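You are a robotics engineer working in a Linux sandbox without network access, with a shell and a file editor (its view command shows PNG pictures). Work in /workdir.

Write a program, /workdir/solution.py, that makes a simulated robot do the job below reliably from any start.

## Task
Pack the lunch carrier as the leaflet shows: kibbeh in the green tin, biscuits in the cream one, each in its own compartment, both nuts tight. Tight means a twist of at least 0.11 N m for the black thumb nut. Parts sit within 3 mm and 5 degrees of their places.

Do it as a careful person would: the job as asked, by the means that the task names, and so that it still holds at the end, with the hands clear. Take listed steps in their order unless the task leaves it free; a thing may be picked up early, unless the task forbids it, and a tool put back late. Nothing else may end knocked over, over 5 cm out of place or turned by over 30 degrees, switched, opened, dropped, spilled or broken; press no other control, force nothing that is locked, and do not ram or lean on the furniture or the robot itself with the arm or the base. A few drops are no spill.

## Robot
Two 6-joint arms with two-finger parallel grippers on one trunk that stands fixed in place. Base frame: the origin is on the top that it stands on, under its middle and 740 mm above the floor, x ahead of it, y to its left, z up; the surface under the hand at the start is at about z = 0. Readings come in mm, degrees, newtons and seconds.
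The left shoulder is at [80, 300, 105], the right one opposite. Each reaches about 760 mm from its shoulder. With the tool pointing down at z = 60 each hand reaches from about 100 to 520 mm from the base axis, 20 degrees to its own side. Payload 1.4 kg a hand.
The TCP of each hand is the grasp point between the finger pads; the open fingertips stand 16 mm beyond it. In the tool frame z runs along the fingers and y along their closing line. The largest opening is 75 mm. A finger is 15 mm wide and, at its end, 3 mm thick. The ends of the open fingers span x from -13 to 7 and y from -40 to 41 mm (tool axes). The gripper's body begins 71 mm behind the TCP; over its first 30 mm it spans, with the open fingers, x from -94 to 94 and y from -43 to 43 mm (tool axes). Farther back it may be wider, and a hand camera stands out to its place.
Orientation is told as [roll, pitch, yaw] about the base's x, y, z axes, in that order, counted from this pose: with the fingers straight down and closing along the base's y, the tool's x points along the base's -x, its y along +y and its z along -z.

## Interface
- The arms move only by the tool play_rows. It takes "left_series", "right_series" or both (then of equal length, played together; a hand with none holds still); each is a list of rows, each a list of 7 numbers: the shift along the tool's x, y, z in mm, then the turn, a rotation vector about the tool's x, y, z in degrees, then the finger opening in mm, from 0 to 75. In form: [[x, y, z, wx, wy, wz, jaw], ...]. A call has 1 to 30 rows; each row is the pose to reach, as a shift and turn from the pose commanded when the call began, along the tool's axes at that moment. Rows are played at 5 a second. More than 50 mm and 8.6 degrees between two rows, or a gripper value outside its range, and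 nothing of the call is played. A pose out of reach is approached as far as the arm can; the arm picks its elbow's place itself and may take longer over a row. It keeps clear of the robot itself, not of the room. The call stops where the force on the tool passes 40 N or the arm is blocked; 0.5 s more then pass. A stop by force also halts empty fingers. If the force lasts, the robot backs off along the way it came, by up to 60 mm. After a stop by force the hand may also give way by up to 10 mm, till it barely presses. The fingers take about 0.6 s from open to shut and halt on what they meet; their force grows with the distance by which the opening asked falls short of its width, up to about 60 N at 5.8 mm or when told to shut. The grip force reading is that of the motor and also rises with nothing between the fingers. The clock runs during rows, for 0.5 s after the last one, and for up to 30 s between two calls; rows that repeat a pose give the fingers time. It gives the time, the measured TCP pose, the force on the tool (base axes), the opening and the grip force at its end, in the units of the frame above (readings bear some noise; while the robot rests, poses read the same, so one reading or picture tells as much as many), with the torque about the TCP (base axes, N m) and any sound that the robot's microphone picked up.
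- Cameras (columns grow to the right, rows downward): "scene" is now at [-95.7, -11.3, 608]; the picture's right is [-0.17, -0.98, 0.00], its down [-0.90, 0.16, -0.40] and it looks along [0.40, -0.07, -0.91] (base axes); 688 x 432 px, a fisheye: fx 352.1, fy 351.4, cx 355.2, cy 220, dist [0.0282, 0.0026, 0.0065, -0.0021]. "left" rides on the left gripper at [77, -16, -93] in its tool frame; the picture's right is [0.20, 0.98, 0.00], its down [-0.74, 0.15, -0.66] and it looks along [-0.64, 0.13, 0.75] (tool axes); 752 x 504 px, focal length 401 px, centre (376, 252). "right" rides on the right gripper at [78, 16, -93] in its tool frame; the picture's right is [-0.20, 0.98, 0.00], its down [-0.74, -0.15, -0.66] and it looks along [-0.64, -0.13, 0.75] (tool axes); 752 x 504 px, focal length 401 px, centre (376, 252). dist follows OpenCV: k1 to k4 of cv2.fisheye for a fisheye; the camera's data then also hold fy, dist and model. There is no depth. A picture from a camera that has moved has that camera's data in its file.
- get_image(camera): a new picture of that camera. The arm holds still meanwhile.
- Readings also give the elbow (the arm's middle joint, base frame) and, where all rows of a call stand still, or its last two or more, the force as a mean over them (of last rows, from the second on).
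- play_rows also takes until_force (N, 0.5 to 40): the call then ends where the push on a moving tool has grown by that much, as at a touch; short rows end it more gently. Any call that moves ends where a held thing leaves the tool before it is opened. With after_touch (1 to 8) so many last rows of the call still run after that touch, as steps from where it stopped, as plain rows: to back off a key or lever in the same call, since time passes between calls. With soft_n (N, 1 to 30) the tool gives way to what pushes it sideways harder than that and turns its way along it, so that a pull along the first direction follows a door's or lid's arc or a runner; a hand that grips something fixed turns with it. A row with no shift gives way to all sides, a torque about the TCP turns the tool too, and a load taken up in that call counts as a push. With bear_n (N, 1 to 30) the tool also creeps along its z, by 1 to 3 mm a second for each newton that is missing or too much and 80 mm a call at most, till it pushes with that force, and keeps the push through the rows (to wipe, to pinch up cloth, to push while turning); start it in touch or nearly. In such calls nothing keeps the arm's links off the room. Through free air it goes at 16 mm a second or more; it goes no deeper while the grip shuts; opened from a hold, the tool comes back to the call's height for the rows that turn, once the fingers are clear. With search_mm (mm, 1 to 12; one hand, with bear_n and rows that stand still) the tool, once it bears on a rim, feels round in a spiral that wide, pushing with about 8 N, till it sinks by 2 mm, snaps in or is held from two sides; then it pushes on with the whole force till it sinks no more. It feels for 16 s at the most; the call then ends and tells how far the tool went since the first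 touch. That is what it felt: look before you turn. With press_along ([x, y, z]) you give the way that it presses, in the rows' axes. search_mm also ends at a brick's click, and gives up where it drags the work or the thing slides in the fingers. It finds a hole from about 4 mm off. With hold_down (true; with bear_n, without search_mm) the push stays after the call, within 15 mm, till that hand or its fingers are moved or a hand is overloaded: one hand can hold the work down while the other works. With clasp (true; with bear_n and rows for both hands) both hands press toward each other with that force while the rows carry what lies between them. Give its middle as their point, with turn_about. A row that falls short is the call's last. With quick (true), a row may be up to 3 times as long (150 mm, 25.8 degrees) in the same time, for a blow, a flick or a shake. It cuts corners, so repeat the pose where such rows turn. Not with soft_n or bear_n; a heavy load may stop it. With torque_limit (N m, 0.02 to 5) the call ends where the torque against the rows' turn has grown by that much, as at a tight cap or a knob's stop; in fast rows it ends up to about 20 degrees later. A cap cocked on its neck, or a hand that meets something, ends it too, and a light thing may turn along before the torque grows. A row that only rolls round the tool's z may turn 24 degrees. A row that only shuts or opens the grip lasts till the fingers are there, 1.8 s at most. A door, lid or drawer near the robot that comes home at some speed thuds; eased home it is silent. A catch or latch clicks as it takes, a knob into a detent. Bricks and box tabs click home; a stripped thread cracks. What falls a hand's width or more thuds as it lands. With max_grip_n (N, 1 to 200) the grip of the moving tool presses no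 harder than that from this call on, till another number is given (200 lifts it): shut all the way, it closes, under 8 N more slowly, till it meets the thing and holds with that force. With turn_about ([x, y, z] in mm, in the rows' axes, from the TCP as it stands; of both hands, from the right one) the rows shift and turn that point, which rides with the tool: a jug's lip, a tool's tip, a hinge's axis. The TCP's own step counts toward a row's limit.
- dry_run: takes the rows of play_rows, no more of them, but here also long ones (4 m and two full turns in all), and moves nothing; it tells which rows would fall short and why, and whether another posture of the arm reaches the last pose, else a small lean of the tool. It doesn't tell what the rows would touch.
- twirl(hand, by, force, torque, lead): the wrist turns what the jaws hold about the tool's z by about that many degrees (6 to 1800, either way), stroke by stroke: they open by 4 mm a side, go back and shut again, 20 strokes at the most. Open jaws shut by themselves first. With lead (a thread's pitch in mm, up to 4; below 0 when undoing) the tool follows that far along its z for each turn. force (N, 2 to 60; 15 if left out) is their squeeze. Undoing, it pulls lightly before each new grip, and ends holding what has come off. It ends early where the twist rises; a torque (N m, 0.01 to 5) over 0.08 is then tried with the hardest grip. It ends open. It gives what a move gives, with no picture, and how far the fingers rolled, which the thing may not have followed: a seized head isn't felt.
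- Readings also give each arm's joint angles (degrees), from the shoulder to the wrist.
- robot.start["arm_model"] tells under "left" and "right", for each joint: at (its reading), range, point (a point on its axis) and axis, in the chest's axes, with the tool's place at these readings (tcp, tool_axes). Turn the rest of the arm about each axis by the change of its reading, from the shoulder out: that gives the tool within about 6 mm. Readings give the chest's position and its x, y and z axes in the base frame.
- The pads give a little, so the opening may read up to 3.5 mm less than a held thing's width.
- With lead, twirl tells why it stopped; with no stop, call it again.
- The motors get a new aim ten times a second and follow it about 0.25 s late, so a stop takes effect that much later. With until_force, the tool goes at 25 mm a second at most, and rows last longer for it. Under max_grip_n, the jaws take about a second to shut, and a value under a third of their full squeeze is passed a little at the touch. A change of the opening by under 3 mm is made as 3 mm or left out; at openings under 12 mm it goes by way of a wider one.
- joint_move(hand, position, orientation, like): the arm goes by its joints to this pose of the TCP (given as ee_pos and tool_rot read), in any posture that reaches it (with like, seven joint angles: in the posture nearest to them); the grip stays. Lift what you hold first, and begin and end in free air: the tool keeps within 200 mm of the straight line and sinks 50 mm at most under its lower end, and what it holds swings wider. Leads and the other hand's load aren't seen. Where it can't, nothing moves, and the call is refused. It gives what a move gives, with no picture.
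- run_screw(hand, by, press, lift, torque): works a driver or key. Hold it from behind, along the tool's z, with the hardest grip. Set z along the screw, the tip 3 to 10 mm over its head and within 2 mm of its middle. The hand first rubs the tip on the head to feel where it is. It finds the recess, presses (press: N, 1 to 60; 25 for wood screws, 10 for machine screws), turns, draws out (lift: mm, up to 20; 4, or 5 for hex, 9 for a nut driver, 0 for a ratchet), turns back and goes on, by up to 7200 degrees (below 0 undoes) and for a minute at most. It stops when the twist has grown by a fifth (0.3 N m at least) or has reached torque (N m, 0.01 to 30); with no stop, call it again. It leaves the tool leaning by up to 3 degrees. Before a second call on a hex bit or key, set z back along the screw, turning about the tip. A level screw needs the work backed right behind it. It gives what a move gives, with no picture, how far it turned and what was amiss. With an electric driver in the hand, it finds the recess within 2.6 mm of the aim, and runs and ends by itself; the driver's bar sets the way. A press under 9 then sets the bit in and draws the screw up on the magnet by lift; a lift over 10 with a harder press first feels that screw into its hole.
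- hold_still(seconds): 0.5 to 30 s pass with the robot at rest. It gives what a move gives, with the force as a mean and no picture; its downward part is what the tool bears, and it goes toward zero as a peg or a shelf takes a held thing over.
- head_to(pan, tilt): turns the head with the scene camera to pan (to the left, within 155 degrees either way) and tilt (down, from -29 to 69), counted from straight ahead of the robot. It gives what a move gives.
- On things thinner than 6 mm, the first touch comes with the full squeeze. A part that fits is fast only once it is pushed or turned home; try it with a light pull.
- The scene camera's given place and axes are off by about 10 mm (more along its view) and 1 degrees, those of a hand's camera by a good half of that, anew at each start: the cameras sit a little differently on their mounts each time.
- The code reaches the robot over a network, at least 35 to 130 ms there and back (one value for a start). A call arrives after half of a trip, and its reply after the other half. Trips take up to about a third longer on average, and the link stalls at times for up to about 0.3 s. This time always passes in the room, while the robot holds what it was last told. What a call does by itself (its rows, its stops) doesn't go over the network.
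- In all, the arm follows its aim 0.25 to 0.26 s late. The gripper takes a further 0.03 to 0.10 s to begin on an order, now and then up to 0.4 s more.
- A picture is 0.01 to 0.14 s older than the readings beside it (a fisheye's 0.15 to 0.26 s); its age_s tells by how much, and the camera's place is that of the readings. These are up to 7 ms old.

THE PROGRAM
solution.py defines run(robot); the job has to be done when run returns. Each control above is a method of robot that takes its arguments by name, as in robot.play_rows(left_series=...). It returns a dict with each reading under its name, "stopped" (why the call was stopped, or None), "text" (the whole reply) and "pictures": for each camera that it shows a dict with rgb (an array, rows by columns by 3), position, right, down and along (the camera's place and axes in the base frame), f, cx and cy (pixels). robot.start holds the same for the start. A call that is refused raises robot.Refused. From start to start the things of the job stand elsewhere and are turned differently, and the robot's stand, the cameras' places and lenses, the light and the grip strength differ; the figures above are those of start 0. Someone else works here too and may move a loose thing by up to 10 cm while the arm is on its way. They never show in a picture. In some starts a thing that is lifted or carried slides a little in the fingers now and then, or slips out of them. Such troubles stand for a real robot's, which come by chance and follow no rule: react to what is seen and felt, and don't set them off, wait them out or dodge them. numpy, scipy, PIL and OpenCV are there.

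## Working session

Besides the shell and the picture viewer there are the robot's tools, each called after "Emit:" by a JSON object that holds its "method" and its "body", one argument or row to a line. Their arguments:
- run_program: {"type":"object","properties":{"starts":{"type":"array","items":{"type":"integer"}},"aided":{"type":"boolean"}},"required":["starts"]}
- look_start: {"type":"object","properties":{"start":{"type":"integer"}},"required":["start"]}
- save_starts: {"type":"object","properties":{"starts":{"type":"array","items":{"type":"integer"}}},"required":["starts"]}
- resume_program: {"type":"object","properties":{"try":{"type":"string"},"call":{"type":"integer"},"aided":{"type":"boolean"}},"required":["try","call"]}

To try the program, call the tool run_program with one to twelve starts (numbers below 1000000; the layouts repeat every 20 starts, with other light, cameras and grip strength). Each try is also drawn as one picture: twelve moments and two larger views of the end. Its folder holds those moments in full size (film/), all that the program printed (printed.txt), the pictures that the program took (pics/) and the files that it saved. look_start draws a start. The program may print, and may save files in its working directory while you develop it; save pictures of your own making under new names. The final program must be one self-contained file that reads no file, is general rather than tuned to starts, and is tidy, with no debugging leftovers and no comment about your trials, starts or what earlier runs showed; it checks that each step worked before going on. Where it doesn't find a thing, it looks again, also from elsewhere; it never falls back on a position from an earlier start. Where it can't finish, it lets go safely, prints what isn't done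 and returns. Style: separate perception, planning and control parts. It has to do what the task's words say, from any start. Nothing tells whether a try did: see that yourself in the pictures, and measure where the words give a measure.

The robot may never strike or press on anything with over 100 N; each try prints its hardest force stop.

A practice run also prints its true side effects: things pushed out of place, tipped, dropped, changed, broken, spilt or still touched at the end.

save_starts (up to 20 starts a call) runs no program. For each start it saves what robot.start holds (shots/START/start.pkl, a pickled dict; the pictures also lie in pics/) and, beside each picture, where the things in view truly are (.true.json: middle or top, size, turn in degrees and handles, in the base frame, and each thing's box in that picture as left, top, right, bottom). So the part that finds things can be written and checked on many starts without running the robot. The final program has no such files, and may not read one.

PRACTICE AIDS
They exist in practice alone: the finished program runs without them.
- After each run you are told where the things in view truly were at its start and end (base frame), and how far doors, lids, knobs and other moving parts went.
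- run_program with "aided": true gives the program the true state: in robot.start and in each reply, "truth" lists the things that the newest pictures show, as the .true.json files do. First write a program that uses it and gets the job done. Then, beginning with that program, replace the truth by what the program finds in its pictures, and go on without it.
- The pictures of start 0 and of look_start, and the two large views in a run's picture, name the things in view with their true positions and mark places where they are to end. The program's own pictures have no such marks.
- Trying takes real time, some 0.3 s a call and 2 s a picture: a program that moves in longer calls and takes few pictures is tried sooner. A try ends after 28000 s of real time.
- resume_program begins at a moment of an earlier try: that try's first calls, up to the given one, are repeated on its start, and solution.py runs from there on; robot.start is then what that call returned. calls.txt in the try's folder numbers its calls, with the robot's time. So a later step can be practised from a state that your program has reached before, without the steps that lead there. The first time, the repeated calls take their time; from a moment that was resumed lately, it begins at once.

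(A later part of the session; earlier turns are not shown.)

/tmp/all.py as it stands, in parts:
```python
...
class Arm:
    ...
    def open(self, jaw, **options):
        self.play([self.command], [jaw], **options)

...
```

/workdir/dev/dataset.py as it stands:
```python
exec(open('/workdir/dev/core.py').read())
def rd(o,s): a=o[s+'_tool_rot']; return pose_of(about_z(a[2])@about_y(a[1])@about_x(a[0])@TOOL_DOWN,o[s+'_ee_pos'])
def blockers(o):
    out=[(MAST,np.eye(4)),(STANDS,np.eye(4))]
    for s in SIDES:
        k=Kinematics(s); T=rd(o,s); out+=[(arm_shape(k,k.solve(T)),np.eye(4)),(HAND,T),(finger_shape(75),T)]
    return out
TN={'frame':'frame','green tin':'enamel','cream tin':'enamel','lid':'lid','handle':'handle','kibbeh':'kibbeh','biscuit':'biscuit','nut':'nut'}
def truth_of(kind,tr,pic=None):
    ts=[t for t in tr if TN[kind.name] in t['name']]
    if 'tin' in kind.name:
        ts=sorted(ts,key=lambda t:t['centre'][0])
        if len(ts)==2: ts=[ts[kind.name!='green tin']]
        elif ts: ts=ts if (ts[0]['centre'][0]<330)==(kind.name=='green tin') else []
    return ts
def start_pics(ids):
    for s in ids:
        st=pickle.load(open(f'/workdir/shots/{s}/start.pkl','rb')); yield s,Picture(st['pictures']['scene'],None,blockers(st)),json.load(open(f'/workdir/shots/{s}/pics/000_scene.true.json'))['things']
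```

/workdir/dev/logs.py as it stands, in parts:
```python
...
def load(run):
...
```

```bash
cd /workdir && sed -n 1,300p src/h_job.py
```

```text
# ======================================================================================
# The job: looking about
# ======================================================================================

class Failure(Exception):
    """The job cannot be finished."""


class Astray(Trouble):
    """The carrier is not where it was."""


class Lookout:
    """Moves the cameras about, to find things and to learn the robot's errors."""

    def __init__(self, robot, crew):
        self.robot, self.crew = robot, crew
        self.scene, self.planner = crew.scene, crew.planner
        self.head_error = np.eye(4)

    def head_picture(self):
        blockers = [(MAST, np.eye(4)), (STANDS, np.eye(4))]
        for arm in self.crew.arms.values():
            blockers += [(arm_shape(arm.kinematics, arm.joints), np.eye(4)), (HAND, arm.pose), (finger_shape(75), arm.pose)]
        picture = Picture(self.robot.get_image(camera="scene")["pictures"]["scene"], None, blockers)
        picture.pose = picture.pose @ self.head_error
        return picture

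    def take_stock(self, picture):
        overhead = Overhead(picture)
        self.scene.discover(picture, overhead)
        self.scene.map_clutter(overhead)

    def begin(self):
        """Finds the things roughly, calibrates the arms and the head on the large ones, and finds the rest anew."""
        self.crew.park()
        self.robot.head_to(pan=0, tilt=64)
        self.robot.hold_still(seconds=0.5)
        self.take_stock(self.head_picture())
        if self.scene.carrier is None:
            self.search(FRAME)
        adjustment = Adjustment([arm.calibration for arm in self.crew.arms.values()])
        large = [thing for thing in self.scene.things if not thing.kind.small]
        for arm in self.crew.arms.values():
            shots = []
            for joints, jaw in zip(self.planner.tour(arm.side, arm.joints), itertools.cycle((75, 55, 25))):
                self.crew.go(arm, joints, jaw)
                shots.append(arm.shot())
            arm.calibration.fit_mount(shots)
            if sum(adjustment.observe(arm.calibration, shot, large) for shot in shots) < 4:
                raise Trouble(f"the {arm.side} camera saw too little to be calibrated")
        self.crew.park()
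        picture = self.head_picture()
        self.head_error = head_correction(picture, list(adjustment.anchors))
        picture.pose = picture.pose @ self.head_error
        self.scene.loose = [thing for thing in self.scene.loose if thing in adjustment.anchors]
        self.take_stock(picture)

    def survey(self):
        """Looks over the table with the arms out of the way, and into the carrier if a thing was lost near it."""
        self.crew.park()
        picture = self.head_picture()
        carrier = self.scene.carrier
        carrier.relocate(picture)
        lost = self.scene.lost
        if lost and length((lost.middle - carrier.frame.middle)[:2]) < 170:
            self.search_carrier(lost.kind)
        self.scene.lost = None
        self.take_stock(picture)

    def inspect(self, point, distances=(230, 280)):
        """A hand camera's picture of a point, or None if neither arm can show it."""
        found = self.planner.viewpoint(point, distances, self.crew.joints)
        if found is None:
            return None
        arm = self.crew.arms[found[0]]
        with contextlib.suppress(Trouble), self.crew.attempt(arm, arm.calibration.pose_at(found[1])):
            self.crew.go(arm, found[1], 75)
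            return arm.look()
        return None

    def search_carrier(self, kind):
        """Looks on and in the carrier for a thing that may have fallen there."""
        carrier = self.scene.carrier
        carrier.loosen()
        picture = self.inspect(apply(carrier.frame.pose, [0, 0, carrier.free_seats(kind)[0].pose[2, 3] + 10]))
        if picture and carrier.measure(picture):
            self.scene.discover_on_carrier(picture, kind)
        carrier.loosen()

    def search(self, kind):
        """Looks from one place after another until a missing thing of this kind turns up."""
        lacking = self.scene.lacking(kind)
        for picture in self.outlooks():
            self.scene.discover(picture)
            if self.scene.lacking(kind) < lacking:
                return
        if self.scene.carrier:
            self.search_carrier(kind)
        if self.scene.lacking(kind) == lacking:
            raise Failure(f"a {kind.name} is nowhere to be seen")

    def outlooks(self):
        self.crew.park()
        yield self.head_picture()
        for azimuth in (10, -75):
            for arm in self.crew.arms.values():
                self.crew.lead(arm, np.array([azimuth, *PARKED[1:]]))
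            yield self.head_picture()
        for x, y in sorted(itertools.product((-20, 130, 280, 430), range(-540, 541, 180)), key=lambda p: abs(p[1]) - p[0]):
            picture = self.inspect(np.array([x, y, 10.0]))
            if picture:
                yield picture


# ======================================================================================
# The job: packing
# ======================================================================================

class Packer:
    """Brings the parts to their seats."""

    NUDGES = ((0, 0), (0, 0), (1.5, 0), (-1.5, 0), (0, 1.5), (0, -1.5), (2, 2), (-2, -2), (2, -2), (-2, 2))

    def __init__(self, crew, lookout):
        self.crew, self.lookout = crew, lookout
        self.scene, self.planner = crew.scene, crew.planner
        self.tries = 0

    def fill(self, kind, remaining):
        """Packs things of a kind till no more than so many of their seats remain free."""
        for _ in range(8):
            if len(self.scene.carrier.free_seats(kind)) <= remaining:
                return
            self.advance(kind)
        raise Trouble(f"the {kind.name} gets no nearer to its seat")

    def advance(self, kind):
        """Takes a thing of this kind to its seat, or a step nearer to it; after two failures it is gripped anew."""
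        if self.scene.held is None:
            self.fetch(kind)
        for arm in self.crew.arms.values():
            if arm.hold is not None:
                self.tries += 1
                choice = self.planner.seating(arm.side, kind, arm.hold)[1]
                if choice and self.tries % 3:
                    self.seat(arm, *choice)
                else:
                    self.set_down(arm)

    def choose(self, things, joints):
        pick = self.planner.next_pick(things, joints)
        if pick is None:
            self.scene.loose = [thing for thing in self.scene.loose if thing not in things]
            raise Trouble(f"neither arm can get hold of the {things[0].kind.name}")
        return pick

    def fetch(self, kind):
        handling = HANDLING[kind]
        if not self.scene.loose_ones(kind):
            self.lookout.search(kind)
            return
        pick = self.choose(self.scene.loose_ones(kind), self.crew.joints)
        arm, thing = self.crew.arms[pick.side], pick.thing
        with self.crew.attempt(arm, thing.pose @ pick.grasp):
            self.crew.reach(arm, way_to(thing, pick.grasp)[0], handling.opening)
        if not self.scene.update(arm.look(), thing):
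            raise Trouble(f"the {kind.name} is not where it was")
        pick = self.choose([thing], {arm.side: arm.joints})
        if pick.side == arm.side:
            with self.crew.attempt(arm, thing.pose @ pick.grasp):
                self.take(arm, thing, pick.grasp)

    def take(self, arm, thing, grasp):
        handling = HANDLING[thing.kind]
        _, hovering, planned = way_to(thing, grasp)
        self.crew.reach(arm, hovering)
        if not self.scene.examine(arm.look(), thing, 4 * STEP_DOUBT):
            raise Trouble(f"the {thing.kind.name} has moved")
        _, hovering, gripping = way_to(thing, grasp)
        if apart(planned, gripping, 8, 12):
            raise Trouble(f"the {thing.kind.name} lies otherwise than it seemed")
        if arm.descend(gripping) > 4.5:
            raise Trouble(f"the fingers met something above the {thing.kind.name}")
        if not arm.grip(handling):
            arm.open(handling.opening)
            raise Trouble(f"the fingers missed the {thing.kind.name}")
        self.scene.take(thing)
        arm.hold, self.tries = inverse(grasp), 0
        arm.move(hovering)
        self.check_hold(arm)

    def check_hold(self, arm):
        """Measures how the thing lies in the fingers, and gives the picture."""
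        picture = arm.look()
        held = self.scene.held
        held.pose = arm.pose @ arm.hold
        if not (arm.feels(HANDLING[held.kind]) and self.scene.follow_held(picture, arm.pose)):
            raise Trouble(f"the {held.kind.name} has left the fingers")
        arm.hold = inverse(arm.pose) @ held.pose
        return picture

    def measure_carrier(self, picture):
        if not self.scene.carrier.measure(picture, [self.scene.held] if self.scene.held else []):
            raise Astray("the carrier is not where it was")

    def line_up(self, arm, seat, goal, planned):
        """Brings the held part over its seat by sight, and gives the tool's pose with the part seated."""
        for attempt in range(5):
            self.measure_carrier(self.check_hold(arm))
            if apart(inverse(planned), inverse(arm.hold), 6, 7):
                raise Trouble(f"the {seat.kind.name} has slid in the fingers")
            _, hovering, seated = way_into(self.scene.carrier.frame, seat, goal, arm.hold)
            error = nudge_between(arm.pose, hovering)
            if attempt and length(error[:2]) < 1.5 and length(error[3:]) < 1.0:
                break
            if error[2] > -3:
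                arm.move(shift(z=6) @ hovering)
            arm.descend(hovering, 2.5)
        return seated

    def seat(self, arm, seat, goal):
        carrier, thing, planned = self.scene.carrier, self.scene.held, arm.hold
        carrier.loosen()
        arriving, _, seated = way_into(carrier.frame, seat, goal, planned)
        with self.crew.attempt(arm, seated):
            if not thing.kind.round and not held_across(goal, planned):
                self.look_past(arm, arriving)
            self.crew.reach(arm, arriving)
            for nudge in self.NUDGES:
                seated = shift(*carrier.frame.pose[:3, :2] @ nudge) @ self.line_up(arm, seat, goal, planned)
                arriving = shift(z=7) @ arm.pose
                if self.insert(arm, seat, seated):
                    break
                arm.move(arriving)
            else:
                raise Trouble(f"the {thing.kind.name} does not go in")
        self.let_go(arm)
        self.scene.lost = thing
        arm.move(way_to(thing, inverse(thing.pose) @ arm.pose)[1])
        if not carrier.admit(arm.look(), seat, thing):
            raise Trouble(f"the {thing.kind.name} does not sit as it should")
        self.scene.lost = None
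        if arriving[2, 3] > arm.pose[2, 3]:
            arm.move(arriving)

    def look_past(self, arm, arriving):
        """Measures the carrier from further back, where the held part hides neither post."""
        pose = self.planner.overview(arm.side, arriving)
        if pose is not None:
            self.crew.reach(arm, pose)
            self.measure_carrier(self.check_hold(arm))

    def insert(self, arm, seat, seated):
        """Lowers the held part into its seat and presses it home; False if it is caught on the way."""
        if seat.kind in FOOD:
            return arm.descend(seated, 2.5) < 3
        if seat.kind is not LID:
            started = shift(z=seat.entry - 8 - seat.pose[2, 3]) @ seated
            if arm.descend(started, 2.0) > 2.8 and not (seat.entry == POST_TOP and arm.rub(started)):
                return False
            hold = arm.hold
            self.measure_carrier(self.check_hold(arm))
            height = self.scene.carrier.local(self.scene.held.pose)[2, 3]
            if height > seat.entry - 4 or gap_between(hold, arm.hold)[1] > (4 if seat.kind.round else 1.6):
                return False
        return seat.kind is NUT or arm.descend(shift(z=-2.5) @ seated, 2.5) < 5.5

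    def back_off(self, arm):
        """Lifts the hand straight out of whatever it is in, and finds out whether it still holds its thing."""
        shapes = [(finger_shape(round(arm.gap)), arm.pose)]
        if arm.hold is not None:
            shapes.append((self.scene.held.shape, arm.pose @ arm.hold))
        elif arm.squeeze > 1:
            arm.open(min(arm.gap + 8, 75))
        tops = [thing.top for thing in self.scene.near(arm.pose[:3, 3], 30, self.scene.held) + [self.scene.lost] if thing]
        height = max(tops, default=30) + 8 - min(shape.lowest(pose) for shape, pose in shapes)
        while height > 0 and arm.kinematics.margin(arm.calibration.joints_for(shift(z=height) @ arm.pose)) < 0:
            height -= 5
        if height > 0:
            arm.rise(height)
        if arm.hold is not None:
            try:
                self.check_hold(arm)
            except Trouble:
                if not arm.feels(HANDLING[self.scene.held.kind]) or arm.squeeze < 1:
                    self.scene.lost, self.scene.held, arm.hold = self.scene.held, None, None

    def let_go(self, arm):
        thing = self.scene.held
        thing.pose = arm.pose @ arm.hold
        thing.doubt = doubt_of([3, 3, 2, 2, 2, 2])
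        arm.hold = self.scene.held = None
        arm.open(HANDLING[thing.kind].release)

    def set_down(self, arm):
        """Puts the held thing on a free spot of the table."""
        thing = self.scene.held
```

```bash
cd /workdir && sed -n 300,560p src/h_job.py; cat dev/tail.py
```

```text
        thing = self.scene.held
        pose = self.planner.stopover(arm.side, thing, arm.hold)[1]
        if pose is None:
            raise Trouble(f"there is no place to put the {thing.kind.name} down")
        tool = pose @ inverse(arm.hold)
        with self.crew.attempt(arm, tool):
            self.crew.reach(arm, shift(z=45) @ tool)
            self.check_hold(arm)
            tool = shift(z=thing.shape.lowest(pose) - thing.shape.lowest(tool @ arm.hold)) @ tool
            arm.move(shift(z=16) @ tool)
            arm.descend(tool, 2.0)
        self.let_go(arm)
        arm.open(HANDLING[thing.kind].opening)
        self.scene.loose.append(thing)
        arm.move(shift(z=45) @ tool)


# ======================================================================================
# The job: the nuts
# ======================================================================================

class Fastener:
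    """Runs the nuts down their posts and tightens them.

    One nut alone would lever the handle over the lid's edge, so the first waits just above its seat till
    the second bears. The torques are those beyond the wrist's friction, in N m; TIGHT is half as much
    again as is asked, and less than it takes to turn the packed carrier on the table.
    """

    PITCH = 1.0
    SNUG, TIGHT = 0.07, 0.17
    NEAR = 1.45

    def __init__(self, crew, packer):
        self.crew, self.packer = crew, packer
        self.scene, self.planner = crew.scene, crew.planner
        self.turns = collections.Counter()
        self.arm = self.seat = self.threading = self.home = self.lags = None

    @property
    def height(self):
        """How far the nut stands above its seat, going by the turns it was given."""
        return THREAD_START - NUT_SEAT - self.PITCH * self.turns[self.seat]

    @property
    def place(self):
        return self.seat.thing.pose[:3, 3].copy()

    @property
    def grasped(self):
        """The pose of a nut that is in the middle of the fingers."""
        return self.arm.pose @ inverse(self.threading.grasp)

    def tool_at(self, place, yaw):
        return upright(place, yaw) @ self.threading.grasp

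    def measure(self, swing=0.0):
        """Finds the nut anew, and tells how far the carrier, which may have swung round it, has turned."""
        carrier = self.scene.carrier
        heading = yaw_of(carrier.frame.pose)
        self.seat.pose = shift(*self.seat.pose[:2, 3], NUT_SEAT + max(self.height, 0))
        carrier.loosen()
        carrier.allow_swing(self.place, swing)
        self.packer.measure_carrier(self.arm.look())
        return wrap(yaw_of(carrier.frame.pose) - heading)

    @contextlib.contextmanager
    def hand_round(self, seat):
        """Has the open fingers round a nut for the time being."""
        self.scene.carrier.loosen()
        self.seat, self.threading = seat, self.planner.threading(seat.thing)
        if self.threading is None:
            raise Failure("neither arm can turn one of the nuts")
        self.arm = self.crew.arms[self.threading.side]
        with self.crew.attempt(self.arm):
            self.approach()
            yield
        self.arm.rise(26)

    def approach(self):
        """Lowers the open fingers round the nut, and learns how the arm lags at both ends of a stroke."""
        arm, yaws = self.arm, self.threading.yaws
        self.crew.reach(arm, shift(z=26) @ self.tool_at(self.place, yaws[0]), HANDLING[NUT].release + 2)
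        self.measure()
        arm.descend(shift(z=10) @ self.tool_at(self.place, yaws[0]), 4.0)
        self.measure()
        self.home = self.place
        if arm.descend(self.tool_at(self.home, yaws[0])) > 3:
            raise Trouble("the fingers do not get round the nut")
        self.lags = []
        for way in (yaws[1:], yaws[-2::-1]):
            arm.sweep([self.tool_at(self.home, yaw) for yaw in way], arm.lag)
            self.lags.append(arm.lag)
            if apart(arm.command, arm.reading, 5, 1.5):
                raise Trouble("the fingers rub on the carrier")
        self.measure()

    def twist(self, yaws, torque):
        """One stroke there and back; True if the nut resisted with this torque or took the carrier along."""
        reached = self.stroke(yaws, torque)
        self.arm.open(HANDLING[NUT].release)
        self.swing_back()
        return self.measure(6.0 if self.height < self.NEAR else 0.0) < -5 or reached

    def stroke(self, yaws, torque):
        """Grips the nut and turns it through some yaws; True if its twist reached the torque.

        The stroke also draws the light carrier back to where it stood, so that it does not wander.
        """
        arm, start = self.arm, self.place
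        if length((self.grasped[:3, 3] - start) * [1, 1, 0.6]) > 1.2:
            arm.move(self.tool_at(start, yaws[0]))
        if not arm.grip(HANDLING[NUT]):
            raise Trouble("the fingers missed the nut")
        gripped = self.grasped
        start[2] = gripped[2, 3]
        angle = yaws[0] - yaws[-1]
        drift = (start - self.home) * [1, 1, 0]
        end = start - unit(drift) * min(length(drift), angle / 40) - UP * self.PITCH * angle / 360
        poses = [self.tool_at(place, yaw) for place, yaw in zip(np.linspace(start, end, len(yaws)), yaws)]
        try:
            arm.sweep(poses[1:], self.lags[0], torque_limit=torque)
        except Halt as halt:
            if "torque" not in str(halt):
                raise
            return True
        finally:
            self.turns[self.seat] += wrap(yaw_of(gripped) - yaw_of(self.grasped)) / 360
        return False

    def swing_back(self):
        start, first = self.grasped, self.threading.yaws[0]
        angle = wrap(first - yaw_of(start))
        way = np.linspace([*start[:3, 3], first - angle], [*self.place, first], int(abs(angle) / STROKE_STEP) + 3)
        self.arm.sweep([self.tool_at(row[:3], row[3]) for row in way[1:]], self.lags[1])

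    def run_down(self, seat, leave=-np.inf):
        """Turns a nut till it stands so far above its seat, or bears on the handle."""
        with self.hand_round(seat):
            self.turn_down(leave)

    def turn_down(self, leave):
        snugs = 0
        while self.height > leave and snugs < (1 if self.height < self.NEAR else 3):
            if self.height < -5:
                raise Failure("a nut turns on and on without bearing")
            snugs = snugs + 1 if self.twist(self.threading.yaws, self.SNUG) else 0

    def tighten(self, seat, loose):
        """Twists a nut in short, slow strokes till it resists twice in a row; a loose one is run down first.

        Tells whether it was tight already.
        """
        with self.hand_round(seat):
            if loose:
                self.turn_down(-np.inf)
            yielded = resisted = 0
            while resisted < 2:
                if yielded > 15:
                    raise Trouble("a nut does not get tight")
                reached = self.twist(self.threading.yaws[0] - np.arange(0, 22, 3), self.TIGHT)
                yielded, resisted = (yielded, resisted + 1) if reached else (yielded + 1, 0)
        return not loose and yielded == 0


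# ======================================================================================
# The job as a whole
# ======================================================================================

class Job:
    PATIENCE = 8

    def __init__(self, robot):
        self.scene = Scene()
        self.crew = Crew(robot, self.scene)
        self.lookout = Lookout(robot, self.crew)
        self.packer = Packer(self.crew, self.lookout)
        self.fastener = Fastener(self.crew, self.packer)
        self.fastened = False

    def do(self):
        self.persist(self.lookout.begin)
        self.pack()
        self.fasten()
        self.persist(self.crew.park)

    def pack(self):
        seats = self.scene.carrier.seats
        for number, seat in enumerate(seats, 1):
            self.persist(self.packer.fill, seat.kind, sum(later.kind is seat.kind for later in seats[number:]))

    def fasten(self):
        """Tightens the nuts by turns, till one is found to have stayed tight."""
        first, second = (seat for seat in self.scene.carrier.seats if seat.kind is NUT)
        self.persist(self.fastener.run_down, first, Fastener.NEAR)
        self.persist(self.fastener.run_down, second)
        self.persist(self.fastener.tighten, first, True)
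        for seat in (second, first) * 3:
            if self.persist(self.fastener.tighten, seat, False):
                self.fastened = True
                return
        raise Failure("each nut comes loose as the other is tightened")

    def persist(self, step, *arguments):
        """Runs a step, and after each trouble recovers and runs it again."""
        for _ in range(self.PATIENCE):
            try:
                return step(*arguments)
            except Trouble as trouble:
                reason = str(trouble)
                with contextlib.suppress(Trouble):
                    self.recover(trouble)
        raise Failure(reason)

    def recover(self, trouble):
        for arm in self.crew.arms.values():
            self.packer.back_off(arm)
        if self.scene.carrier and (self.scene.held is None or isinstance(trouble, Astray)):
            self.lookout.survey()

    def give_up(self):
        """Puts down what is held, and takes the hands away."""
        for arm in self.crew.arms.values():
            for _ in range(3):
                with contextlib.suppress(Trouble):
                    self.packer.back_off(arm)
                    if arm.hold is not None:
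                        self.packer.set_down(arm)
                    self.crew.park(arm.side)
                    break

    def undone(self):
        carrier = self.scene.carrier
        left = [f"{len(carrier.free_seats(kind)) if carrier else kind.count} x {kind.name} not packed"
                for kind in KINDS[1:] if carrier is None or carrier.free_seats(kind)]
        return left + ([] if self.fastened else ["nuts not tightened"])


def run(robot):
    job = Job(robot)
    try:
        job.do()
    except Failure as failure:
        job.give_up()
        print(f"Stopped, as {failure}. Not done: {', '.join(job.undone()) or 'taking the hands clear'}.")
    else:
        print("The lunch carrier is packed and both nuts are tight.")

# ---------------- development only ----------------
import pickle, time, traceback, sys
np.set_printoptions(suppress=True, precision=1, linewidth=200)
class Logged:
    def __init__(s, robot):
        s._r = robot; s.start = robot.start; s.Refused = robot.Refused; s.log = [dict(call='start', kw={}, out=s._strip(robot.start))]; s.truth = robot.start.get('truth'); s.time = 0
    def _strip(s, o):
        o = dict(o); o.pop('text', None) if not o.get('stopped') else None
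        if o.get('pictures'): o['pictures'] = {k: {a: b for a, b in p.items() if a != 'rgb'} for k, p in o['pictures'].items()}
        return o
    def __getattr__(s, name):
        f = getattr(s._r, name)
        def call(**kw):
            try: o = f(**kw)
            except s._r.Refused as e:
                s.log.append(dict(call=name, kw=kw, refused=str(e))); trace('REFUSED', e); raise
            for p in (o.get('pictures') or {}).values(): p['call'] = len(s.log)
            s.log.append(dict(call=name, kw=kw, out=s._strip(o))); s.time = o.get('time_s', s.time)
            if o.get('truth'): s.truth = o['truth']
            odd = {k: v for k, v in o.items() if v and (k in ('stopped', 'heard') or 'reach' in k)}
            if odd: trace('!!', odd)
            return o
        return call
    def things(s, name):
        t = s.truth or []; t = t['things'] if isinstance(t, dict) else t
        return [x for x in t if name in x['name']]
TRACE = open('trace.txt', 'w'); FITS = []; T0 = time.time()
def trace(*a): print(len(R.log)-1, f'{R.time:.0f}s', *a, file=TRACE, flush=True)
import base64
TN = {'frame': 'frame', 'green tin': 'enamel', 'cream tin': 'enamel', 'lid': 'lid', 'handle': 'handle', 'kibbeh': 'kibbeh', 'biscuit': 'biscuit', 'nut': 'nut'}
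def versus(t):
    c = [x for x in R.things(TN[t.kind.name])]
    if not c: return f'{t.kind.name} {t.middle} t{tilt_of(t.pose):.0f}'
    x = min(c, key=lambda x: length(x['centre']-t.middle))
    return f"{t.kind.name} err{t.middle-x['centre']}" + ('' if t.kind.round else f" y{wrap(yaw_of(t.pose)-x['yaw'],180):.1f}") + f" t{tilt_of(t.pose):.1f}/{x['tilt']}"
_pinit = Picture.__init__
def _pi(self, shot, *a, **k): _pinit(self, shot, *a, **k); self.call = shot.get('call', 0)
Picture.__init__ = _pi
_fit = fit
def fit(picture, things, doubt, others=()):
    before = [t.pose for t in things]; r = _fit(picture, things, doubt, others); who = sys._getframe(1).f_code.co_name
    if isinstance(things[0].kind, Kind):
        hand = picture.distortion is None
        FITS.append(dict(call=picture.call, who=who, pose=picture.pose, tool=picture.blockers[0][1] if hand else None, gap=2*picture.blockers[0][0].solids[0].corners[:, 1].min() if hand else 0, kinds=[t.kind.name for t in things], before=before,
                         after=[t.pose for t in things], others=[(t.kind.name, t.pose) for t in others], doubt=doubt, match=r.match, evidence=r.evidence))
        if who == 'fit_swung': FITS[-1]['who'] = who = sys._getframe(2).f_code.co_name; who = FITS[-1]['who'] = sys._getframe(3).f_code.co_name if who == 'refit' else who
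        if hand and who not in ('observe', '<listcomp>', 'merit') and (who != 'identify' or r.overall > .45): trace(f' fit{len(FITS)-1}', who, f'm{r.overall:.2f}', versus(things[0]), *([versus(things[-1])] if len(things) > 1 else []))
    return r
def traced(cls, name, after=None, before=None):
    f = getattr(cls, name)
    def g(self, *a, **k):
        if before: trace(name, before(self, *a, **k))
        try: r = f(self, *a, **k)
        except Exception as e:
            if not getattr(e, 'told', 0): trace('TROUBLE' if isinstance(e, Trouble) else 'ERROR', name, repr(e)[:300]); e.told = 1
            raise
        if after: trace(name, after(self, r, *a, **k))
        return r
    setattr(cls, name, g)
def snap(name):
    j = JOB[0]; car = j.scene.carrier
    SNAPS[len(R.log)-1] = dict(name=name, arms={s: dict(errors=a.calibration.errors, mount=a.calibration.mount, command=a.command, jaw=a.jaw, hold=a.hold) for s, a in j.crew.arms.items()}, head=j.lookout.head_error,
        loose=[(t.kind.name, t.pose, t.doubt) for t in j.scene.loose], held=j.scene.held and (j.scene.held.kind.name, j.scene.held.pose, None), clutter=j.scene.clutter,
        frame=car and car.frame.pose, seats=car and [(s.pose, s.thing is not None) for s in car.seats])
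    return name
SNAPS = {}; JOB = []
_jinit = Job.__init__
def _ji(self, robot): _jinit(self, robot); JOB.append(self)
Job.__init__ = _ji
traced(Lookout, 'take_stock', lambda s, r, p: '; '.join(versus(t) for t in s.scene.things))
traced(Lookout, 'search', None, lambda s, k: k.name)
traced(Adjustment, 'observe', lambda s, r, c, *a: f'{c.side} {r} {c.errors}')
traced(Packer, 'advance', None, lambda s, k: snap(k.name))
traced(Packer, 'choose', lambda s, r, t, j: f'{r.side} lean{180-tilt_of(r.thing.pose@r.grasp):.0f} cost{r.cost:.1f} at{r.thing.middle}')
traced(Packer, 'seat', None, lambda s, arm, seat, goal: f'{seat.pose[:3,3]} heading{yaw_of(goal@inverse(arm.hold)@pose_of(TOOL_DOWN)):.0f}')
traced(Packer, 'set_down', None, lambda s, arm: '')
traced(Arm, 'descend', lambda s, r, goal, *a: f'left {r:.1f} err{nudge_between(goal, s.pose)}')
traced(Arm, 'rub', lambda s, r, goal: f'{r} err{nudge_between(goal, s.pose)}')
traced(Packer, 'insert', lambda s, r, arm, seat, seated: f'{r} {untwist(inverse(seat.pose)@s.scene.carrier.local(s.scene.held.pose))[:3]}')
traced(Arm, 'grip', lambda s, r, h: f'jaw{s.jaw} gap{s.gap} f{s.squeeze}')
traced(Fastener, 'measure', lambda s, r, *a: f'h{s.height:.2f} y{r:.1f} z{s.place[2]:.1f} off{(inverse(s.seat.thing.pose)@s.arm.pose@inverse(s.threading.grasp))[:3,3]} ' + ' '.join(f"{x['name'][:5]}{x['centre']}y{x['yaw']}" for n in ('nut', 'frame') for x in R.things(n) if n != 'nut' or length(x['centre']-s.seat.thing.middle) < 20))
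traced(Fastener, 'stroke', lambda s, r, yaws, torque: f"{r} {torque} M{R.log[-1]['out'][s.arm.side+'_moment']} F{R.log[-1]['out'][s.arm.side+'_force']}")
traced(Fastener, 'approach', lambda s, r: f'{s.arm.side} lean{180-tilt_of(s.threading.grasp):.0f} x{len(s.threading.yaws)} lags {s.lags[0]} {s.lags[1]}', lambda s: snap('fasten'))
def restore(job, text):
    S = pickle.loads(base64.b64decode(text)); KN = {k.name: k for k in KINDS}; sc = job.scene
    sc.clutter = S['clutter']; sc.loose = [Thing(KN[k], T, d) for k, T, d in S['loose']]; sc.held = S['held'] and Thing(KN[S['held'][0]], S['held'][1]); sc.carrier = Carrier(Thing(FRAME, S['frame']))
    for seat, (T, full) in zip(sc.carrier.seats, S['seats']): seat.pose = T; seat.thing = Thing(seat.kind, T) if full else None
    sc.carrier.loosen(); job.lookout.head_error = S['head']
    for s, a in job.crew.arms.items():
        x = S['arms'][s]; a.calibration.errors = x['errors']; a.calibration.mount = x['mount']; a.command = x['command']; a.jaw = x['jaw']; a.hold = x['hold']
traced(Carrier, 'accept', lambda s, r, seat, t: f'{r} {untwist(inverse(seat.pose)@s.local(t.pose))}')
traced(Lookout, 'search_carrier', None, lambda s, k: k.name)
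traced(Job, 'recover', None, lambda s, t: repr(t)[:150])
traced(Job, 'give_up', None, lambda s: '')
traced(Fastener, 'tighten', lambda s, r, *a: f'{r}')
_run = run
def run(robot):
    global R
    R = Logged(robot)
    try: (globals().get('experiment') or _run)(R)
    except Exception: trace(traceback.format_exc()[-900:]); print(traceback.format_exc()[-300:])
    finally:
        trace(f'END real {time.time()-T0:.0f}s cpu {time.process_time():.0f}s'); pickle.dump(R.log, open('log.pkl', 'wb')); pickle.dump((FITS, SNAPS), open('fits.pkl', 'wb'))
```

```bash
cd /workdir && cat dev/tq.sh dev/tr.sh dev/both.py dev/sub.py; ls runs | grep -E '^03[78]' | tr '\n' ' '; cat dev/plantest.py
```

```text
#!/bin/bash
# like tr.sh, but only the best of consecutive fits by the same caller on the same picture
/workdir/dev/tr.sh $1 $2 $3 300 | python -c "
import sys,re
W=int('${4:-150}'); prev=None
def out(p):
    if p: print(p[2][:W])
for l in sys.stdin:
    l=l.rstrip(); m=re.match(r'(\d+) fit\d+ (\w+) m([\d.]+) (\w+)',l)
    if m and m[2] in ('follow_held',):
        key=(m[1],m[2],m[4])
        if prev and prev[0]==key: prev=max(prev,(key,float(m[3]),l),key=lambda x:x[1])
        else: out(prev); prev=(key,float(m[3]),l)
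    elif m and m[2]=='identify' and '${5:-}'=='': pass
    else: out(prev); prev=None; print(l[:W])
out(prev)"
#!/bin/bash
# usage: tr.sh RUN from to
awk -v a=$2 -v b=$3 '$1>=a && $1<=b && $1+0==$1' /workdir/runs/$1/trace.txt | sed -E 's/ [0-9]+s / /; s/ +/ /g; s/\[ /[/g' | cut -c1-${4:-170}
# usage: both.py cols RUN:N.. (overlay of a measure fit together with the held thing)
import sys; ARGS=sys.argv[1:]; sys.argv=['x']
exec(open('/workdir/dev/fits.py').read())
cols=int(ARGS[0]); ims=[]
for a in ARGS[1:]:
    run,n=a.split(':'); L,F,S=load_fits(run); pic,th,ot=revive(L,F[int(n)])
    ims.append(overlay(pic,th+ot,[],crop=False,size=(1400/cols,1400/cols*.67)))
sheet(ims,cols,ARGS[1:])
def sub(p,*pairs):
    p='/workdir/'+p; s=open(p).read()
    for a,b in zip(pairs[::2],pairs[1::2]):
        assert s.count(a)==1,(p,s.count(a),a)
        s=s.replace(a,b)
    open(p,'w').write(s)
037_start41 037_start43 037_start44 037_start45 037_start47 037_start50 037_start51 037_start52 037_start56 037_start57 037_start58 037_start59 038_start47 exec(open('/workdir/dev/dataset.py').read())
H={'frame':56,'green tin':20,'cream tin':20,'lid':14,'handle':27,'nut':9.5,'kibbeh':13,'biscuit':13}
EXTRA={3:[(155,-346,9.5)],7:[],11:[(150,-400,9.5)],19:[(186,-408,9.5)]}
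def true_scene(s):
    _,pic,tr=next(start_pics([s])); sc=Scene()
    for k in KINDS:
        for t in truth_of(k,tr):
            R=about_z(t['yaw'])@about_y(t['tilt'] if k.small else 0)
            if k is KIBBEH and t['tilt']>100: R=R@about_y(180)
            sc.add(Thing(k,pose_of(R,np.array(t['centre'])-R@[0,0,H[k.name]])))
    for p in EXTRA.get(s%20,[]):
        if sc.lacking(NUT)>0: sc.add(Thing(NUT,upright(np.array(p)-[0,0,9.5])))
    pic.blockers=pic.blockers[:2]; o=Overhead(pic); sc.map_clutter(o)
    sc.clutter=sc.clutter[(sc.clutter[:,0]>440)&(sc.clutter[:,2]!=55)]
    o.wooden|=(np.abs(o.PLACES[...,1])<450)&(o.PLACES[...,0]<450)
    return sc
def desc(T,side):
    k=Kinematics(side); q=k.solve(T); return f'lean{np.degrees(np.arcsin(-T[2,0]))*1:.0f} m{k.margin(q):.0f}'
FAIL=[]
for s in map(int,sys.argv[1:]):
    sc=true_scene(s); cal={x:Calibration(x) for x in SIDES}; P=Planner(sc,cal); out=[]; t0=time.time(); J={x:PARKED for x in SIDES}
    def go(side,T,gap,load=None,without=None):
        q0=J[side]; q=cal[side].joints_for(T); r=P.room(side,without).route(J[side],q,gap,load); J[side]=q
        if r is None: out.append('NOROUTE'); FAIL.append((s,side,q0,q,gap,load,P.room(side,without)))
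    for seat in sc.carrier.seats:
        kind=seat.kind
        for n in range(5):
            if not sc.loose_ones(kind): out.append('MISSING'); break
            pk=P.next_pick(sc.loose_ones(kind),J)
            if pk is None: out.append(f'{kind.name[:3]}:NONE'); sc.loose.remove(sc.loose_ones(kind)[0]); break
            other=SIDES[pk.side=='left']; J[other]=PARKED; h=HANDLING[kind]
            way=way_to(pk.thing,pk.grasp); go(pk.side,way[0],h.opening); J[pk.side]=cal[pk.side].joints_for(way[1]); hold=inverse(pk.grasp)
            c,ch=P.seating(pk.side,kind,hold)
            if ch:
                w=way_into(sc.carrier.frame,*ch,hold); go(pk.side,w[0],h.release,(kind.shape,hold),pk.thing)
                out.append(f'{kind.name[:3]}:{pk.side[0].upper()}{180-tilt_of(way[2]):.0f}({pk.cost:.1f})'); sc.loose.remove(pk.thing); ch[0].thing=pk.thing; sc.carrier.loosen(); J[pk.side]=cal[pk.side].joints_for(w[0]); break
            pose=P.stopover(pk.side,pk.thing,hold)[1]; go(pk.side,shift(z=45)@pose@pk.grasp,h.release,(kind.shape,hold),pk.thing)
            tl=tilt_of(pose); m=apply(pose,kind.shape.middle); out.append(f'{kind.name[:3]}:{pk.side[0].upper()}->({m[0]:.0f},{m[1]:.0f},t{tl:.0f})')
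            pk.thing.pose=resting(kind,m,0 if tl<45 else 90,yaw_of(pose) if tl<45 else bearing(pose[:3,2]),kind.shape.lowest(pose)-1).pose
    for seat in sc.carrier.seats[-2:]:
        if seat.thing:
            th=P.threading(seat.thing); out.append('NOTHREAD' if th is None else f'thr:{th.side[0].upper()}{180-tilt_of(th.grasp):.0f}x{len(th.yaws)}({th.cost:.1f})')
    print(s,f'{time.time()-t0:.0f}s',' '.join(out),flush=True)
```

```bash
cd /workdir && grep -n "advance nut" runs/037_start47/trace.txt | head -3; grep -n "advance nut" runs/037_start57/trace.txt | head; n=$(grep -n "advance nut" runs/037_start47/trace.txt | head -1 | cut -d: -f1); tail -n +$n runs/037_start47/trace.txt | cut -c1-170 | grep -v take_stock | tail -45
```

```text
393:1125 1486s advance nut
414:1167 1533s advance nut
418:1170 1539s advance nut
905:1583 2131s advance nut
927:1626 2178s advance nut
936:1646 2212s advance nut
945:1663 2239s advance nut
954:1680 2268s advance nut
962:1690 2292s advance nut
971:1708 2319s advance nut
980:1728 2349s advance nut
989:1745 2377s advance nut
1128 1494s choose right lean15 cost1.9 at[ 222.4 -437.8   16.2]
1131 1498s  fit502 examine m0.88 nut err[-3.2  0.4 -1.3] t0.7/0
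1139 1505s descend left -0.1 err[-0.3  0.2 -0.1  0.   0.1  0.1]
1140 1506s grip jaw0 gap24.8 f56.4
1143 1508s  fit503 follow_held m0.86 nut err[-1.5  0.8 -0.7] t1.0/0
1143 1508s seat [ 78.    0.  103.9] heading-54
1146 1516s  fit504 follow_held m0.87 nut err[0.8 0.3 0.2] t0.2/0
1146 1516s  fit505 measure m0.80 frame err[-1.5 -0.2  0.8] y-0.8 t0.4/0 handle err[-1.2 -0.4  1.2] y-1.1 t0.5/0
1149 1518s descend left 0.8 err[ 0.  -0.2  0.8 -0.  -0.1 -0.1]
1151 1519s  fit506 follow_held m0.88 nut err[ 0.9  0.6 -0.1] t0.7/0
1151 1519s  fit507 measure m0.80 frame err[-2.  -0.1  0.7] y-0.9 t0.4/0 handle err[-1.7 -0.   1.3] y-1.3 t0.5/0
1160 1527s descend left 0.7 err[-0.3  1.6  0.7  0.1 -0.1  0. ]
1162 1528s  fit508 follow_held m0.90 nut err[-0.9  1.5 -0. ] t0.7/1
1162 1528s  fit509 measure m0.80 frame err[-2.5  0.9  0.3] y-0.6 t0.5/0 handle err[-2.   0.4  0.4] y-1.0 t0.7/0
1162 1528s insert True [ 0.8 -0.8  1.1]
1166 1532s  fit510 measure m0.81 frame err[-1.6  0.5  0.2] y-0.5 t0.7/0 nut err[-0.7  0.6  0.6] t0.4/0
1166 1532s accept True [ 0.2  0.1  0.  -0.3 -0.1  0.2]
1167 1533s advance nut
1167 1533s TROUBLE choose Trouble('neither arm can get hold of the nut')
1167 1533s recover Trouble('neither arm can get hold of the nut')
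1170 1539s advance nut
1170 1539s TROUBLE choose Trouble('neither arm can get hold of the nut')
1170 1539s recover Trouble('neither arm can get hold of the nut')
1171 1539s advance nut
1171 1539s search nut
1172 1539s advance nut
1172 1539s TROUBLE choose Trouble('neither arm can get hold of the nut')
1172 1539s recover Trouble('neither arm can get hold of the nut')
1173 1539s advance nut
1173 1539s TROUBLE choose Trouble('neither arm can get hold of the nut')
1173 1539s recover Trouble('neither arm can get hold of the nut')
1174 1539s advance nut
1174 1539s TROUBLE choose Trouble('neither arm can get hold of the nut')
1174 1539s recover Trouble('neither arm can get hold of the nut')
1175 1539s advance nut
1175 1539s TROUBLE choose Trouble('neither arm can get hold of the nut')
1175 1539s recover Trouble('neither arm can get hold of the nut')
1176 1539s advance nut
1176 1539s TROUBLE choose Trouble('neither arm can get hold of the nut')
1176 1539s recover Trouble('neither arm can get hold of the nut')
1177 1539s advance nut
1177 1539s TROUBLE choose Trouble('neither arm can get hold of the nut')
1177 1539s recover Trouble('neither arm can get hold of the nut')
1178 1539s give_up 
1178 1539s END real 3855s cpu 536s
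```

```bash
cd /workdir && dev/tq.sh 037_start57 1626 1800 150 | grep -v take_stock | head -60; grep take_stock runs/037_start47/trace.txt | tail -1 | tr ';' '\n' | grep nut; for s in 47 57; do python - <<EOF
import pickle
L=pickle.load(open('runs/037_start$s/log.pkl','rb'))
for e in L[::-1]:
    t=e.get('out',{}).get('truth')
    if t:
        t=t['things'] if isinstance(t,dict) else t
        n=[(x['centre'],x['tilt']) for x in t if 'nut' in x['name']]
        if len(n)==2: print($s,n); break
EOF
done
```

```text
1626 advance nut
1626 choose left lean15 cost4.7 at[39.4 -74.2 12.4]
1631 fit974 examine m0.94 nut err[-3.2 1.7 5.5] t1.4/0
1631 choose left lean15 cost4.1 at[38.8 -73.3 15.5]
1634 fit975 examine m0.92 nut err[-3.4 2. 5.7] t0.8/0
1642 !! {'left hand out of reach, approached as far as the arm can': "row 1 (row 1: the arm would meet the robot's body; short by 3.0 mm and 0.0 degre
1642 TROUBLE descend Halt("left hand out of reach, approached as far as the arm can: row 1 (row 1: the arm would meet the robot's body; short by 3.0 m
1642 recover Halt("left hand out of reach, approached as far as the arm can: row 1 (row 1: the arm would meet the robot's body; short by 3.0 mm and 0.
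1646 advance nut
1646 choose left lean15 cost4.6 at[38.6 -73. 15.7]
1650 fit977 examine m0.95 nut err[-2.9 1.9 5.8] t1.3/0
1650 choose left lean15 cost4.0 at[39.1 -73.1 15.8]
1653 fit978 examine m0.91 nut err[-3.2 2. 5.7] t0.8/0
1659 descend left 10.2 err[-0.5 0.3 10.2 0.1 0.1 -0.1]
1659 TROUBLE advance Trouble('the fingers met something above the nut')
1659 recover Trouble('the fingers met something above the nut')
1663 advance nut
1663 choose left lean15 cost5.4 at[38.8 -73. 15.7]
1667 fit980 examine m0.95 nut err[-2.8 2.4 6.4] t1.6/0
1667 choose left lean15 cost4.7 at[39.2 -72.6 16.4]
1670 fit981 examine m0.93 nut err[-2.6 2. 6.1] t1.0/0
1676 !! {'left hand out of reach, approached as far as the arm can': "row 1 (row 1: the arm would meet the robot's body; short by 3.0 mm and 0.0 degre
1676 TROUBLE descend Halt("left hand out of reach, approached as far as the arm can: row 1 (row 1: the arm would meet the robot's body; short by 3.0 m
1676 recover Halt("left hand out of reach, approached as far as the arm can: row 1 (row 1: the arm would meet the robot's body; short by 3.0 mm and 0.
1680 advance nut
1680 choose left lean15 cost5.2 at[39.4 -73. 16.1]
1684 fit983 examine m0.96 nut err[-3.1 2.2 5.9] t1.4/0
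1684 choose left lean25 cost5.8 at[38.9 -72.8 15.9]
1687 fit984 examine m0.90 nut err[-1.6 1.8 5.7] t1.2/0
1687 TROUBLE advance Trouble('the nut has moved')
1687 recover Trouble('the nut has moved')
1690 advance nut
1690 choose left lean15 cost5.8 at[38.9 -72.8 15.9]
1694 fit986 examine m0.88 nut err[-3.3 2.5 6.2] t0.2/0
1694 choose left lean15 cost5.6 at[38.7 -72.5 16.2]
1697 fit987 examine m0.89 nut err[-2.1 2.2 5.9] t0.3/0
1704 descend left 5.0 err[0.4 0.3 5. 0.4 -0.3 -0.2]
1704 TROUBLE advance Trouble('the fingers met something above the nut')
1704 recover Trouble('the fingers met something above the nut')
1708 advance nut
1708 choose left lean15 cost5.2 at[39.9 -72.8 15.9]
1712 fit989 examine m0.96 nut err[-2.2 2. 6.1] t1.5/0
1712 choose left lean15 cost4.7 at[39.8 -73. 16.1]
1715 fit990 examine m0.90 nut err[-3.2 2. 6.2] t0.8/0
1724 !! {'left hand out of reach, approached as far as the arm can': "row 1 (row 1: the arm would meet the robot's body; short by 3.0 mm and 0.0 degre
1724 TROUBLE descend Halt("left hand out of reach, approached as far as the arm can: row 1 (row 1: the arm would meet the robot's body; short by 3.0 m
1724 recover Halt("left hand out of reach, approached as far as the arm can: row 1 (row 1: the arm would meet the robot's body; short by 3.0 mm and 0.
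1728 advance nut
1728 choose left lean25 cost5.8 at[38.8 -73. 16.2]
1732 fit992 examine m0.92 nut err[-3.2 2.1 5.6] t1.2/0
1732 choose left lean15 cost6.2 at[38.8 -72.9 15.6]
1735 fit993 examine m0.91 nut err[-2.6 1.9 5.7] t0.7/0
1741 descend left 9.8 err[0.2 0.4 9.8 -0.1 -0.3 0.1]
1741 TROUBLE advance Trouble('the fingers met something above the nut')
1741 recover Trouble('the fingers met something above the nut')
1745 advance nut
1745 choose left lean25 cost5.6 at[39.4 -73.1 15.7]
1749 fit995 examine m0.95 nut err[-2.4 1.8 5.7] t1.2/0
1749 choose left lean25 cost5.0 at[39.6 -73.2 15.7]
1752 fit996 examine m0.94 nut err[-3. 1.7 5.5] t0.8/0
1178 1539s take_stock nut err[ 416.5 -312.3    3.8] t0.2/0
 nut err[-0.2  0.2  0.4] t0.0/0
47 [([251.0, -69.0, 113.0], 0), ([156.0, -355.0, 10.0], 0)]
57 [([174.0, 79.0, 113.0], 0), ([42.0, -75.0, 10.0], 0)]
```

```bash
cd /workdir && python - <<'EOF'
import pickle,numpy as np
np.set_printoptions(suppress=True,precision=1,linewidth=200)
L=pickle.load(open('runs/037_start57/log.pkl','rb'))
for i in list(range(1634,1643))+list(range(1653,1660))+list(range(1697,1705))+list(range(1735,1742)):
    e=L[i]; o=e.get('out',{})
    if 'left_ee_pos' in o: print(i,e['call'],np.array(o['left_ee_pos']),np.array(o['left_tool_rot']),np.array(o['left_force']),np.array(o['left_joint angles']), np.array(e['kw'].get('left_series',[[0]])[-1]))
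F,S=pickle.load(open('runs/037_start57/fits.pkl','rb'))
k=max(S); print(S[k]['arms']['left']['errors'])
for s in (41,44,52):
    L=pickle.load(open(f'runs/037_start{s}/log.pkl','rb'))
    for i,e in enumerate(L):
        o=e.get('out',{})
        for side in ('left','right'):
            if side+'_series' in e.get('kw',{}) and o and np.hypot(*o[side+'_ee_pos'][:2])<130 and o[side+'_ee_pos'][2]<30 and e['kw'][side+'_series'][-1][6]==0: print(s,i,side,o[side+'_ee_pos'],o[side+'_tool_rot'])
EOF
ls runs/037_start57 runs/037_start57/film
```

```text
1635 play_rows [ 45.3 -69.9  47.7] [  -0.1  -13.8 -106.5] [ 0.6 -0.6  1.3] [ 92.4  20.2   0.   97.6  48.8  86.6 -13.7] [ 0.7  0.1  2.8 -0.   0.1  0.1 42. ]
1636 play_rows [ 44.7 -69.6  44.2] [  -0.1  -13.3 -106.9] [ 0.8 -2.   1.1] [ 92.5  20.8   0.   97.6  48.7  86.6 -14. ] [ 1.2 -0.1  2.6 -0.   0.1  0.1 42. ]
1637 play_rows [ 45.1 -68.8  40.3] [   0.   -13.6 -106.8] [ 0.8 -1.4  1. ] [ 92.4  20.6   0.   98.7  47.5  86.6 -14. ] [ 1.1  0.4  2.6 -0.1 -0.3 -0.1 42. ]
1638 play_rows [ 45.2 -68.5  38.2] [   0.   -13.6 -106.8] [-1.  -1.1 -0.1] [ 92.4  20.6   0.   99.2  47.   86.6 -14. ] [ 0.6  0.3  2.8  0.  -0.1 -0.1 42. ]
1639 play_rows [ 45.8 -69.   37. ] [  -0.4  -13.9 -106.5] [ 0.3 -0.8  1.8] [ 92.1  20.7   0.   99.5  46.5  86.2 -14. ] [ 0.4  0.3  2.8  0.  -0.1 -0.1 42. ]
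1640 play_rows [ 45.1 -68.8  34.5] [  -0.1  -13.8 -106.7] [-0.4 -0.9  2.2] [ 92.4  20.8   0.   99.9  46.   86.5 -13.9] [ 0.6 -0.2  2.8 -0.2  0.1  0.1 42. ]
1641 play_rows [ 45.6 -68.1  32.9] [  -0.1  -13.7 -106.6] [ 0.4 -0.6  1. ] [ 92.3  20.8   0.  100.2  45.7  86.6 -13.9] [ 0.6  0.3  2.8 -0.   0.1 -0.  42. ]
1642 play_rows [ 45.6 -68.1  32.9] [  -0.1  -13.7 -106.6] [-0.1  0.1  1.4] [ 92.3  20.8   0.  100.2  45.7  86.6 -13.9] [ 0.   0.1  2.9 -0.   0.   0.1 42. ]
1654 play_rows [ 46.4 -69.1  46.7] [  -0.5  -13.7 -124.7] [0.5 0.7 1.4] [ 92.2  20.8   0.   96.9  51.   82.3 -31.8] [ 0.8 -0.2  2.6 -0.1  0.  -0.1 42. ]
1655 play_rows [ 46.5 -70.1  43.7] [  -0.5  -13.7 -124.7] [-0.2  0.5  1.4] [ 92.2  21.1   0.   97.1  50.4  82.3 -31.8] [ 0.6 -0.2  2.6 -0.   0.  -0.1 42. ]
1656 play_rows [ 45.7 -68.7  40.7] [  -0.6  -13.6 -124.7] [ 0.9 -1.5  0.3] [ 92.3  21.1   0.   97.9  49.8  82.3 -31.7] [ 1.1 -0.6  2.5 -0.   0.  -0.1 42. ]
1657 play_rows [ 45.8 -69.5  39.5] [  -0.5  -13.7 -124.7] [ 0.6 -1.1  1. ] [ 92.3  21.2   0.   98.   49.5  82.3 -31.7] [ 0.7  0.4  2.6 -0.1 -0.1 -0.1 42. ]
1658 play_rows [ 45.7 -68.8  38.7] [  -0.6  -13.6 -124.7] [ 0.  -0.9  0.9] [ 92.3  21.2   0.   98.1  49.4  82.3 -31.7] [ 1.1  0.   2.5 -0.   0.  -0.1 42. ]
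1659 play_rows [ 45.7 -68.7  38.7] [  -0.6  -13.6 -124.7] [0.2 0.1 0.3] [ 92.3  21.2   0.   98.1  49.4  82.3 -31.7] [ 0.7  0.3  2.6 -0.1 -0.1 -0.1 42. ]
1698 play_rows [ 45.3 -72.4  47.6] [  0.7 -15.8  12.9] [-0.6 -2.   0.9] [ 92.6  25.6   0.   89.5  69.9 105.  106.2] [-0.9 -0.   3.3 -0.1 -0.2 -0.3 42. ]
1699 play_rows [ 46.6 -70.6  44. ] [  0.8 -15.8  13. ] [ 0.  -1.9  0.2] [ 92.4  25.6   0.   90.4  69.1 105.  106.1] [ 0.2  0.6  3.  -0.1 -0.   0.  42. ]
1700 play_rows [ 46.2 -70.9  41.4] [  0.7 -15.8  12.9] [ 0.1 -1.2  1.2] [ 92.5  25.7   0.   90.9  68.4 105.  106.2] [ 1.3 -0.4  2.6  0.  -0.   0.1 42. ]
1701 play_rows [ 46.6 -70.4  39. ] [  0.7 -15.8  13. ] [-0.5 -0.4  0.5] [ 92.4  25.7   0.   91.4  67.9 105.  106.2] [ 1.  -0.3  2.7 -0.1 -0.   0.  42. ]
1702 play_rows [ 46.3 -71.1  36.9] [  0.7 -15.8  12.9] [-0.3  0.2  0.1] [ 92.5  26.    0.   91.5  67.5 105.  106.2] [ 1.3 -0.6  2.6 -0.  -0.   0.1 42. ]
1703 play_rows [ 46.2 -70.8  34. ] [  1.1 -16.3  12.5] [ 0.2  3.6 -1.1] [ 92.6  26.5   0.   91.4  67.6 105.4 106.1] [ 1.  -0.1  2.7 -0.1 -0.   0.  42. ]
1704 play_rows [ 46.4 -71.   34.1] [  1.1 -16.2  12.6] [ 0.6  4.9 -0.5] [ 92.6  26.5   0.   91.4  67.6 105.3 106.1] [ 1.  -0.3  2.7  0.1  0.3 -0.2 42. ]
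1736 play_rows [ 46.4 -68.4  47.1] [  -0.7  -13.4 -124.5] [-0.4 -2.1  0. ] [ 92.2  20.9   0.   96.5  51.6  82.3 -31.6] [ 1.4  0.   2.5 -0.1 -0.1  0.1 42. ]
1737 play_rows [ 47.2 -68.4  44.8] [  -0.6  -13.6 -124.9] [-0.6 -1.8 -0.4] [ 92.1  20.9   0.   97.2  50.8  82.2 -32.1] [ 0.4  0.5  2.7 -0.1 -0.2  0.1 42. ]
1738 play_rows [ 46.3 -69.7  41.3] [  -0.4  -13.9 -124.6] [ 0.1  1.5 -1. ] [ 92.2  20.9   0.   97.9  49.5  82.3 -31.7] [ 0.1  0.   2.8 -0.1 -0.1 -0.1 42. ]
1739 play_rows [ 46.3 -69.   39.3] [  -0.1  -13.7 -124.8] [-0.1 -0.3  1.2] [ 92.4  21.    0.   98.3  49.1  82.6 -31.6] [ 1.2  0.   2.6  0.1  0.1  0.1 42. ]
1740 play_rows [ 46.9 -68.8  38.3] [  -0.2  -13.6 -124.7] [ 1.   1.  -0.1] [ 92.2  21.1   0.   98.5  49.   82.6 -31.7] [ 0.8  0.3  2.7  0.2  0.  -0.1 42. ]
1741 play_rows [ 46.9 -68.7  38.3] [  -0.2  -13.6 -124.7] [0.2 0.3 0.2] [ 92.2  21.1   0.   98.5  49.1  82.6 -31.7] [ 0.4  0.   2.7  0.2 -0.1  0.  42. ]
[ 0.2 -0.2 -0.1 -0.9 -0.5 -1.  -3.8  1.9 -2.1]
41 1199 right [19.1, -98.8, 27.4] [-0.4, -20.1, 51.0]
44 1453 left [32.5, -88.0, 25.1] [-0.7, -15.0, -163.4]
52 470 left [107.2, -15.4, 28.0] [2.0, -10.7, -107.4]
52 1156 left [58.3, -103.4, 29.7] [1.0, -13.0, -152.3]
runs/037_start57:
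calls.txt
film
film.png
fits.pkl
log.pkl
pics
printed.txt
solution.py
trace.txt
trial.pkl

runs/037_start57/film:
00_0s.png
01_91s.png
02_155s.png
03_296s.png
04_623s.png
05_952s.png
06_1129s.png
07_1541s.png
08_2036s.png
09_2292s.png
10_2349s.png
11_2406s.png
```

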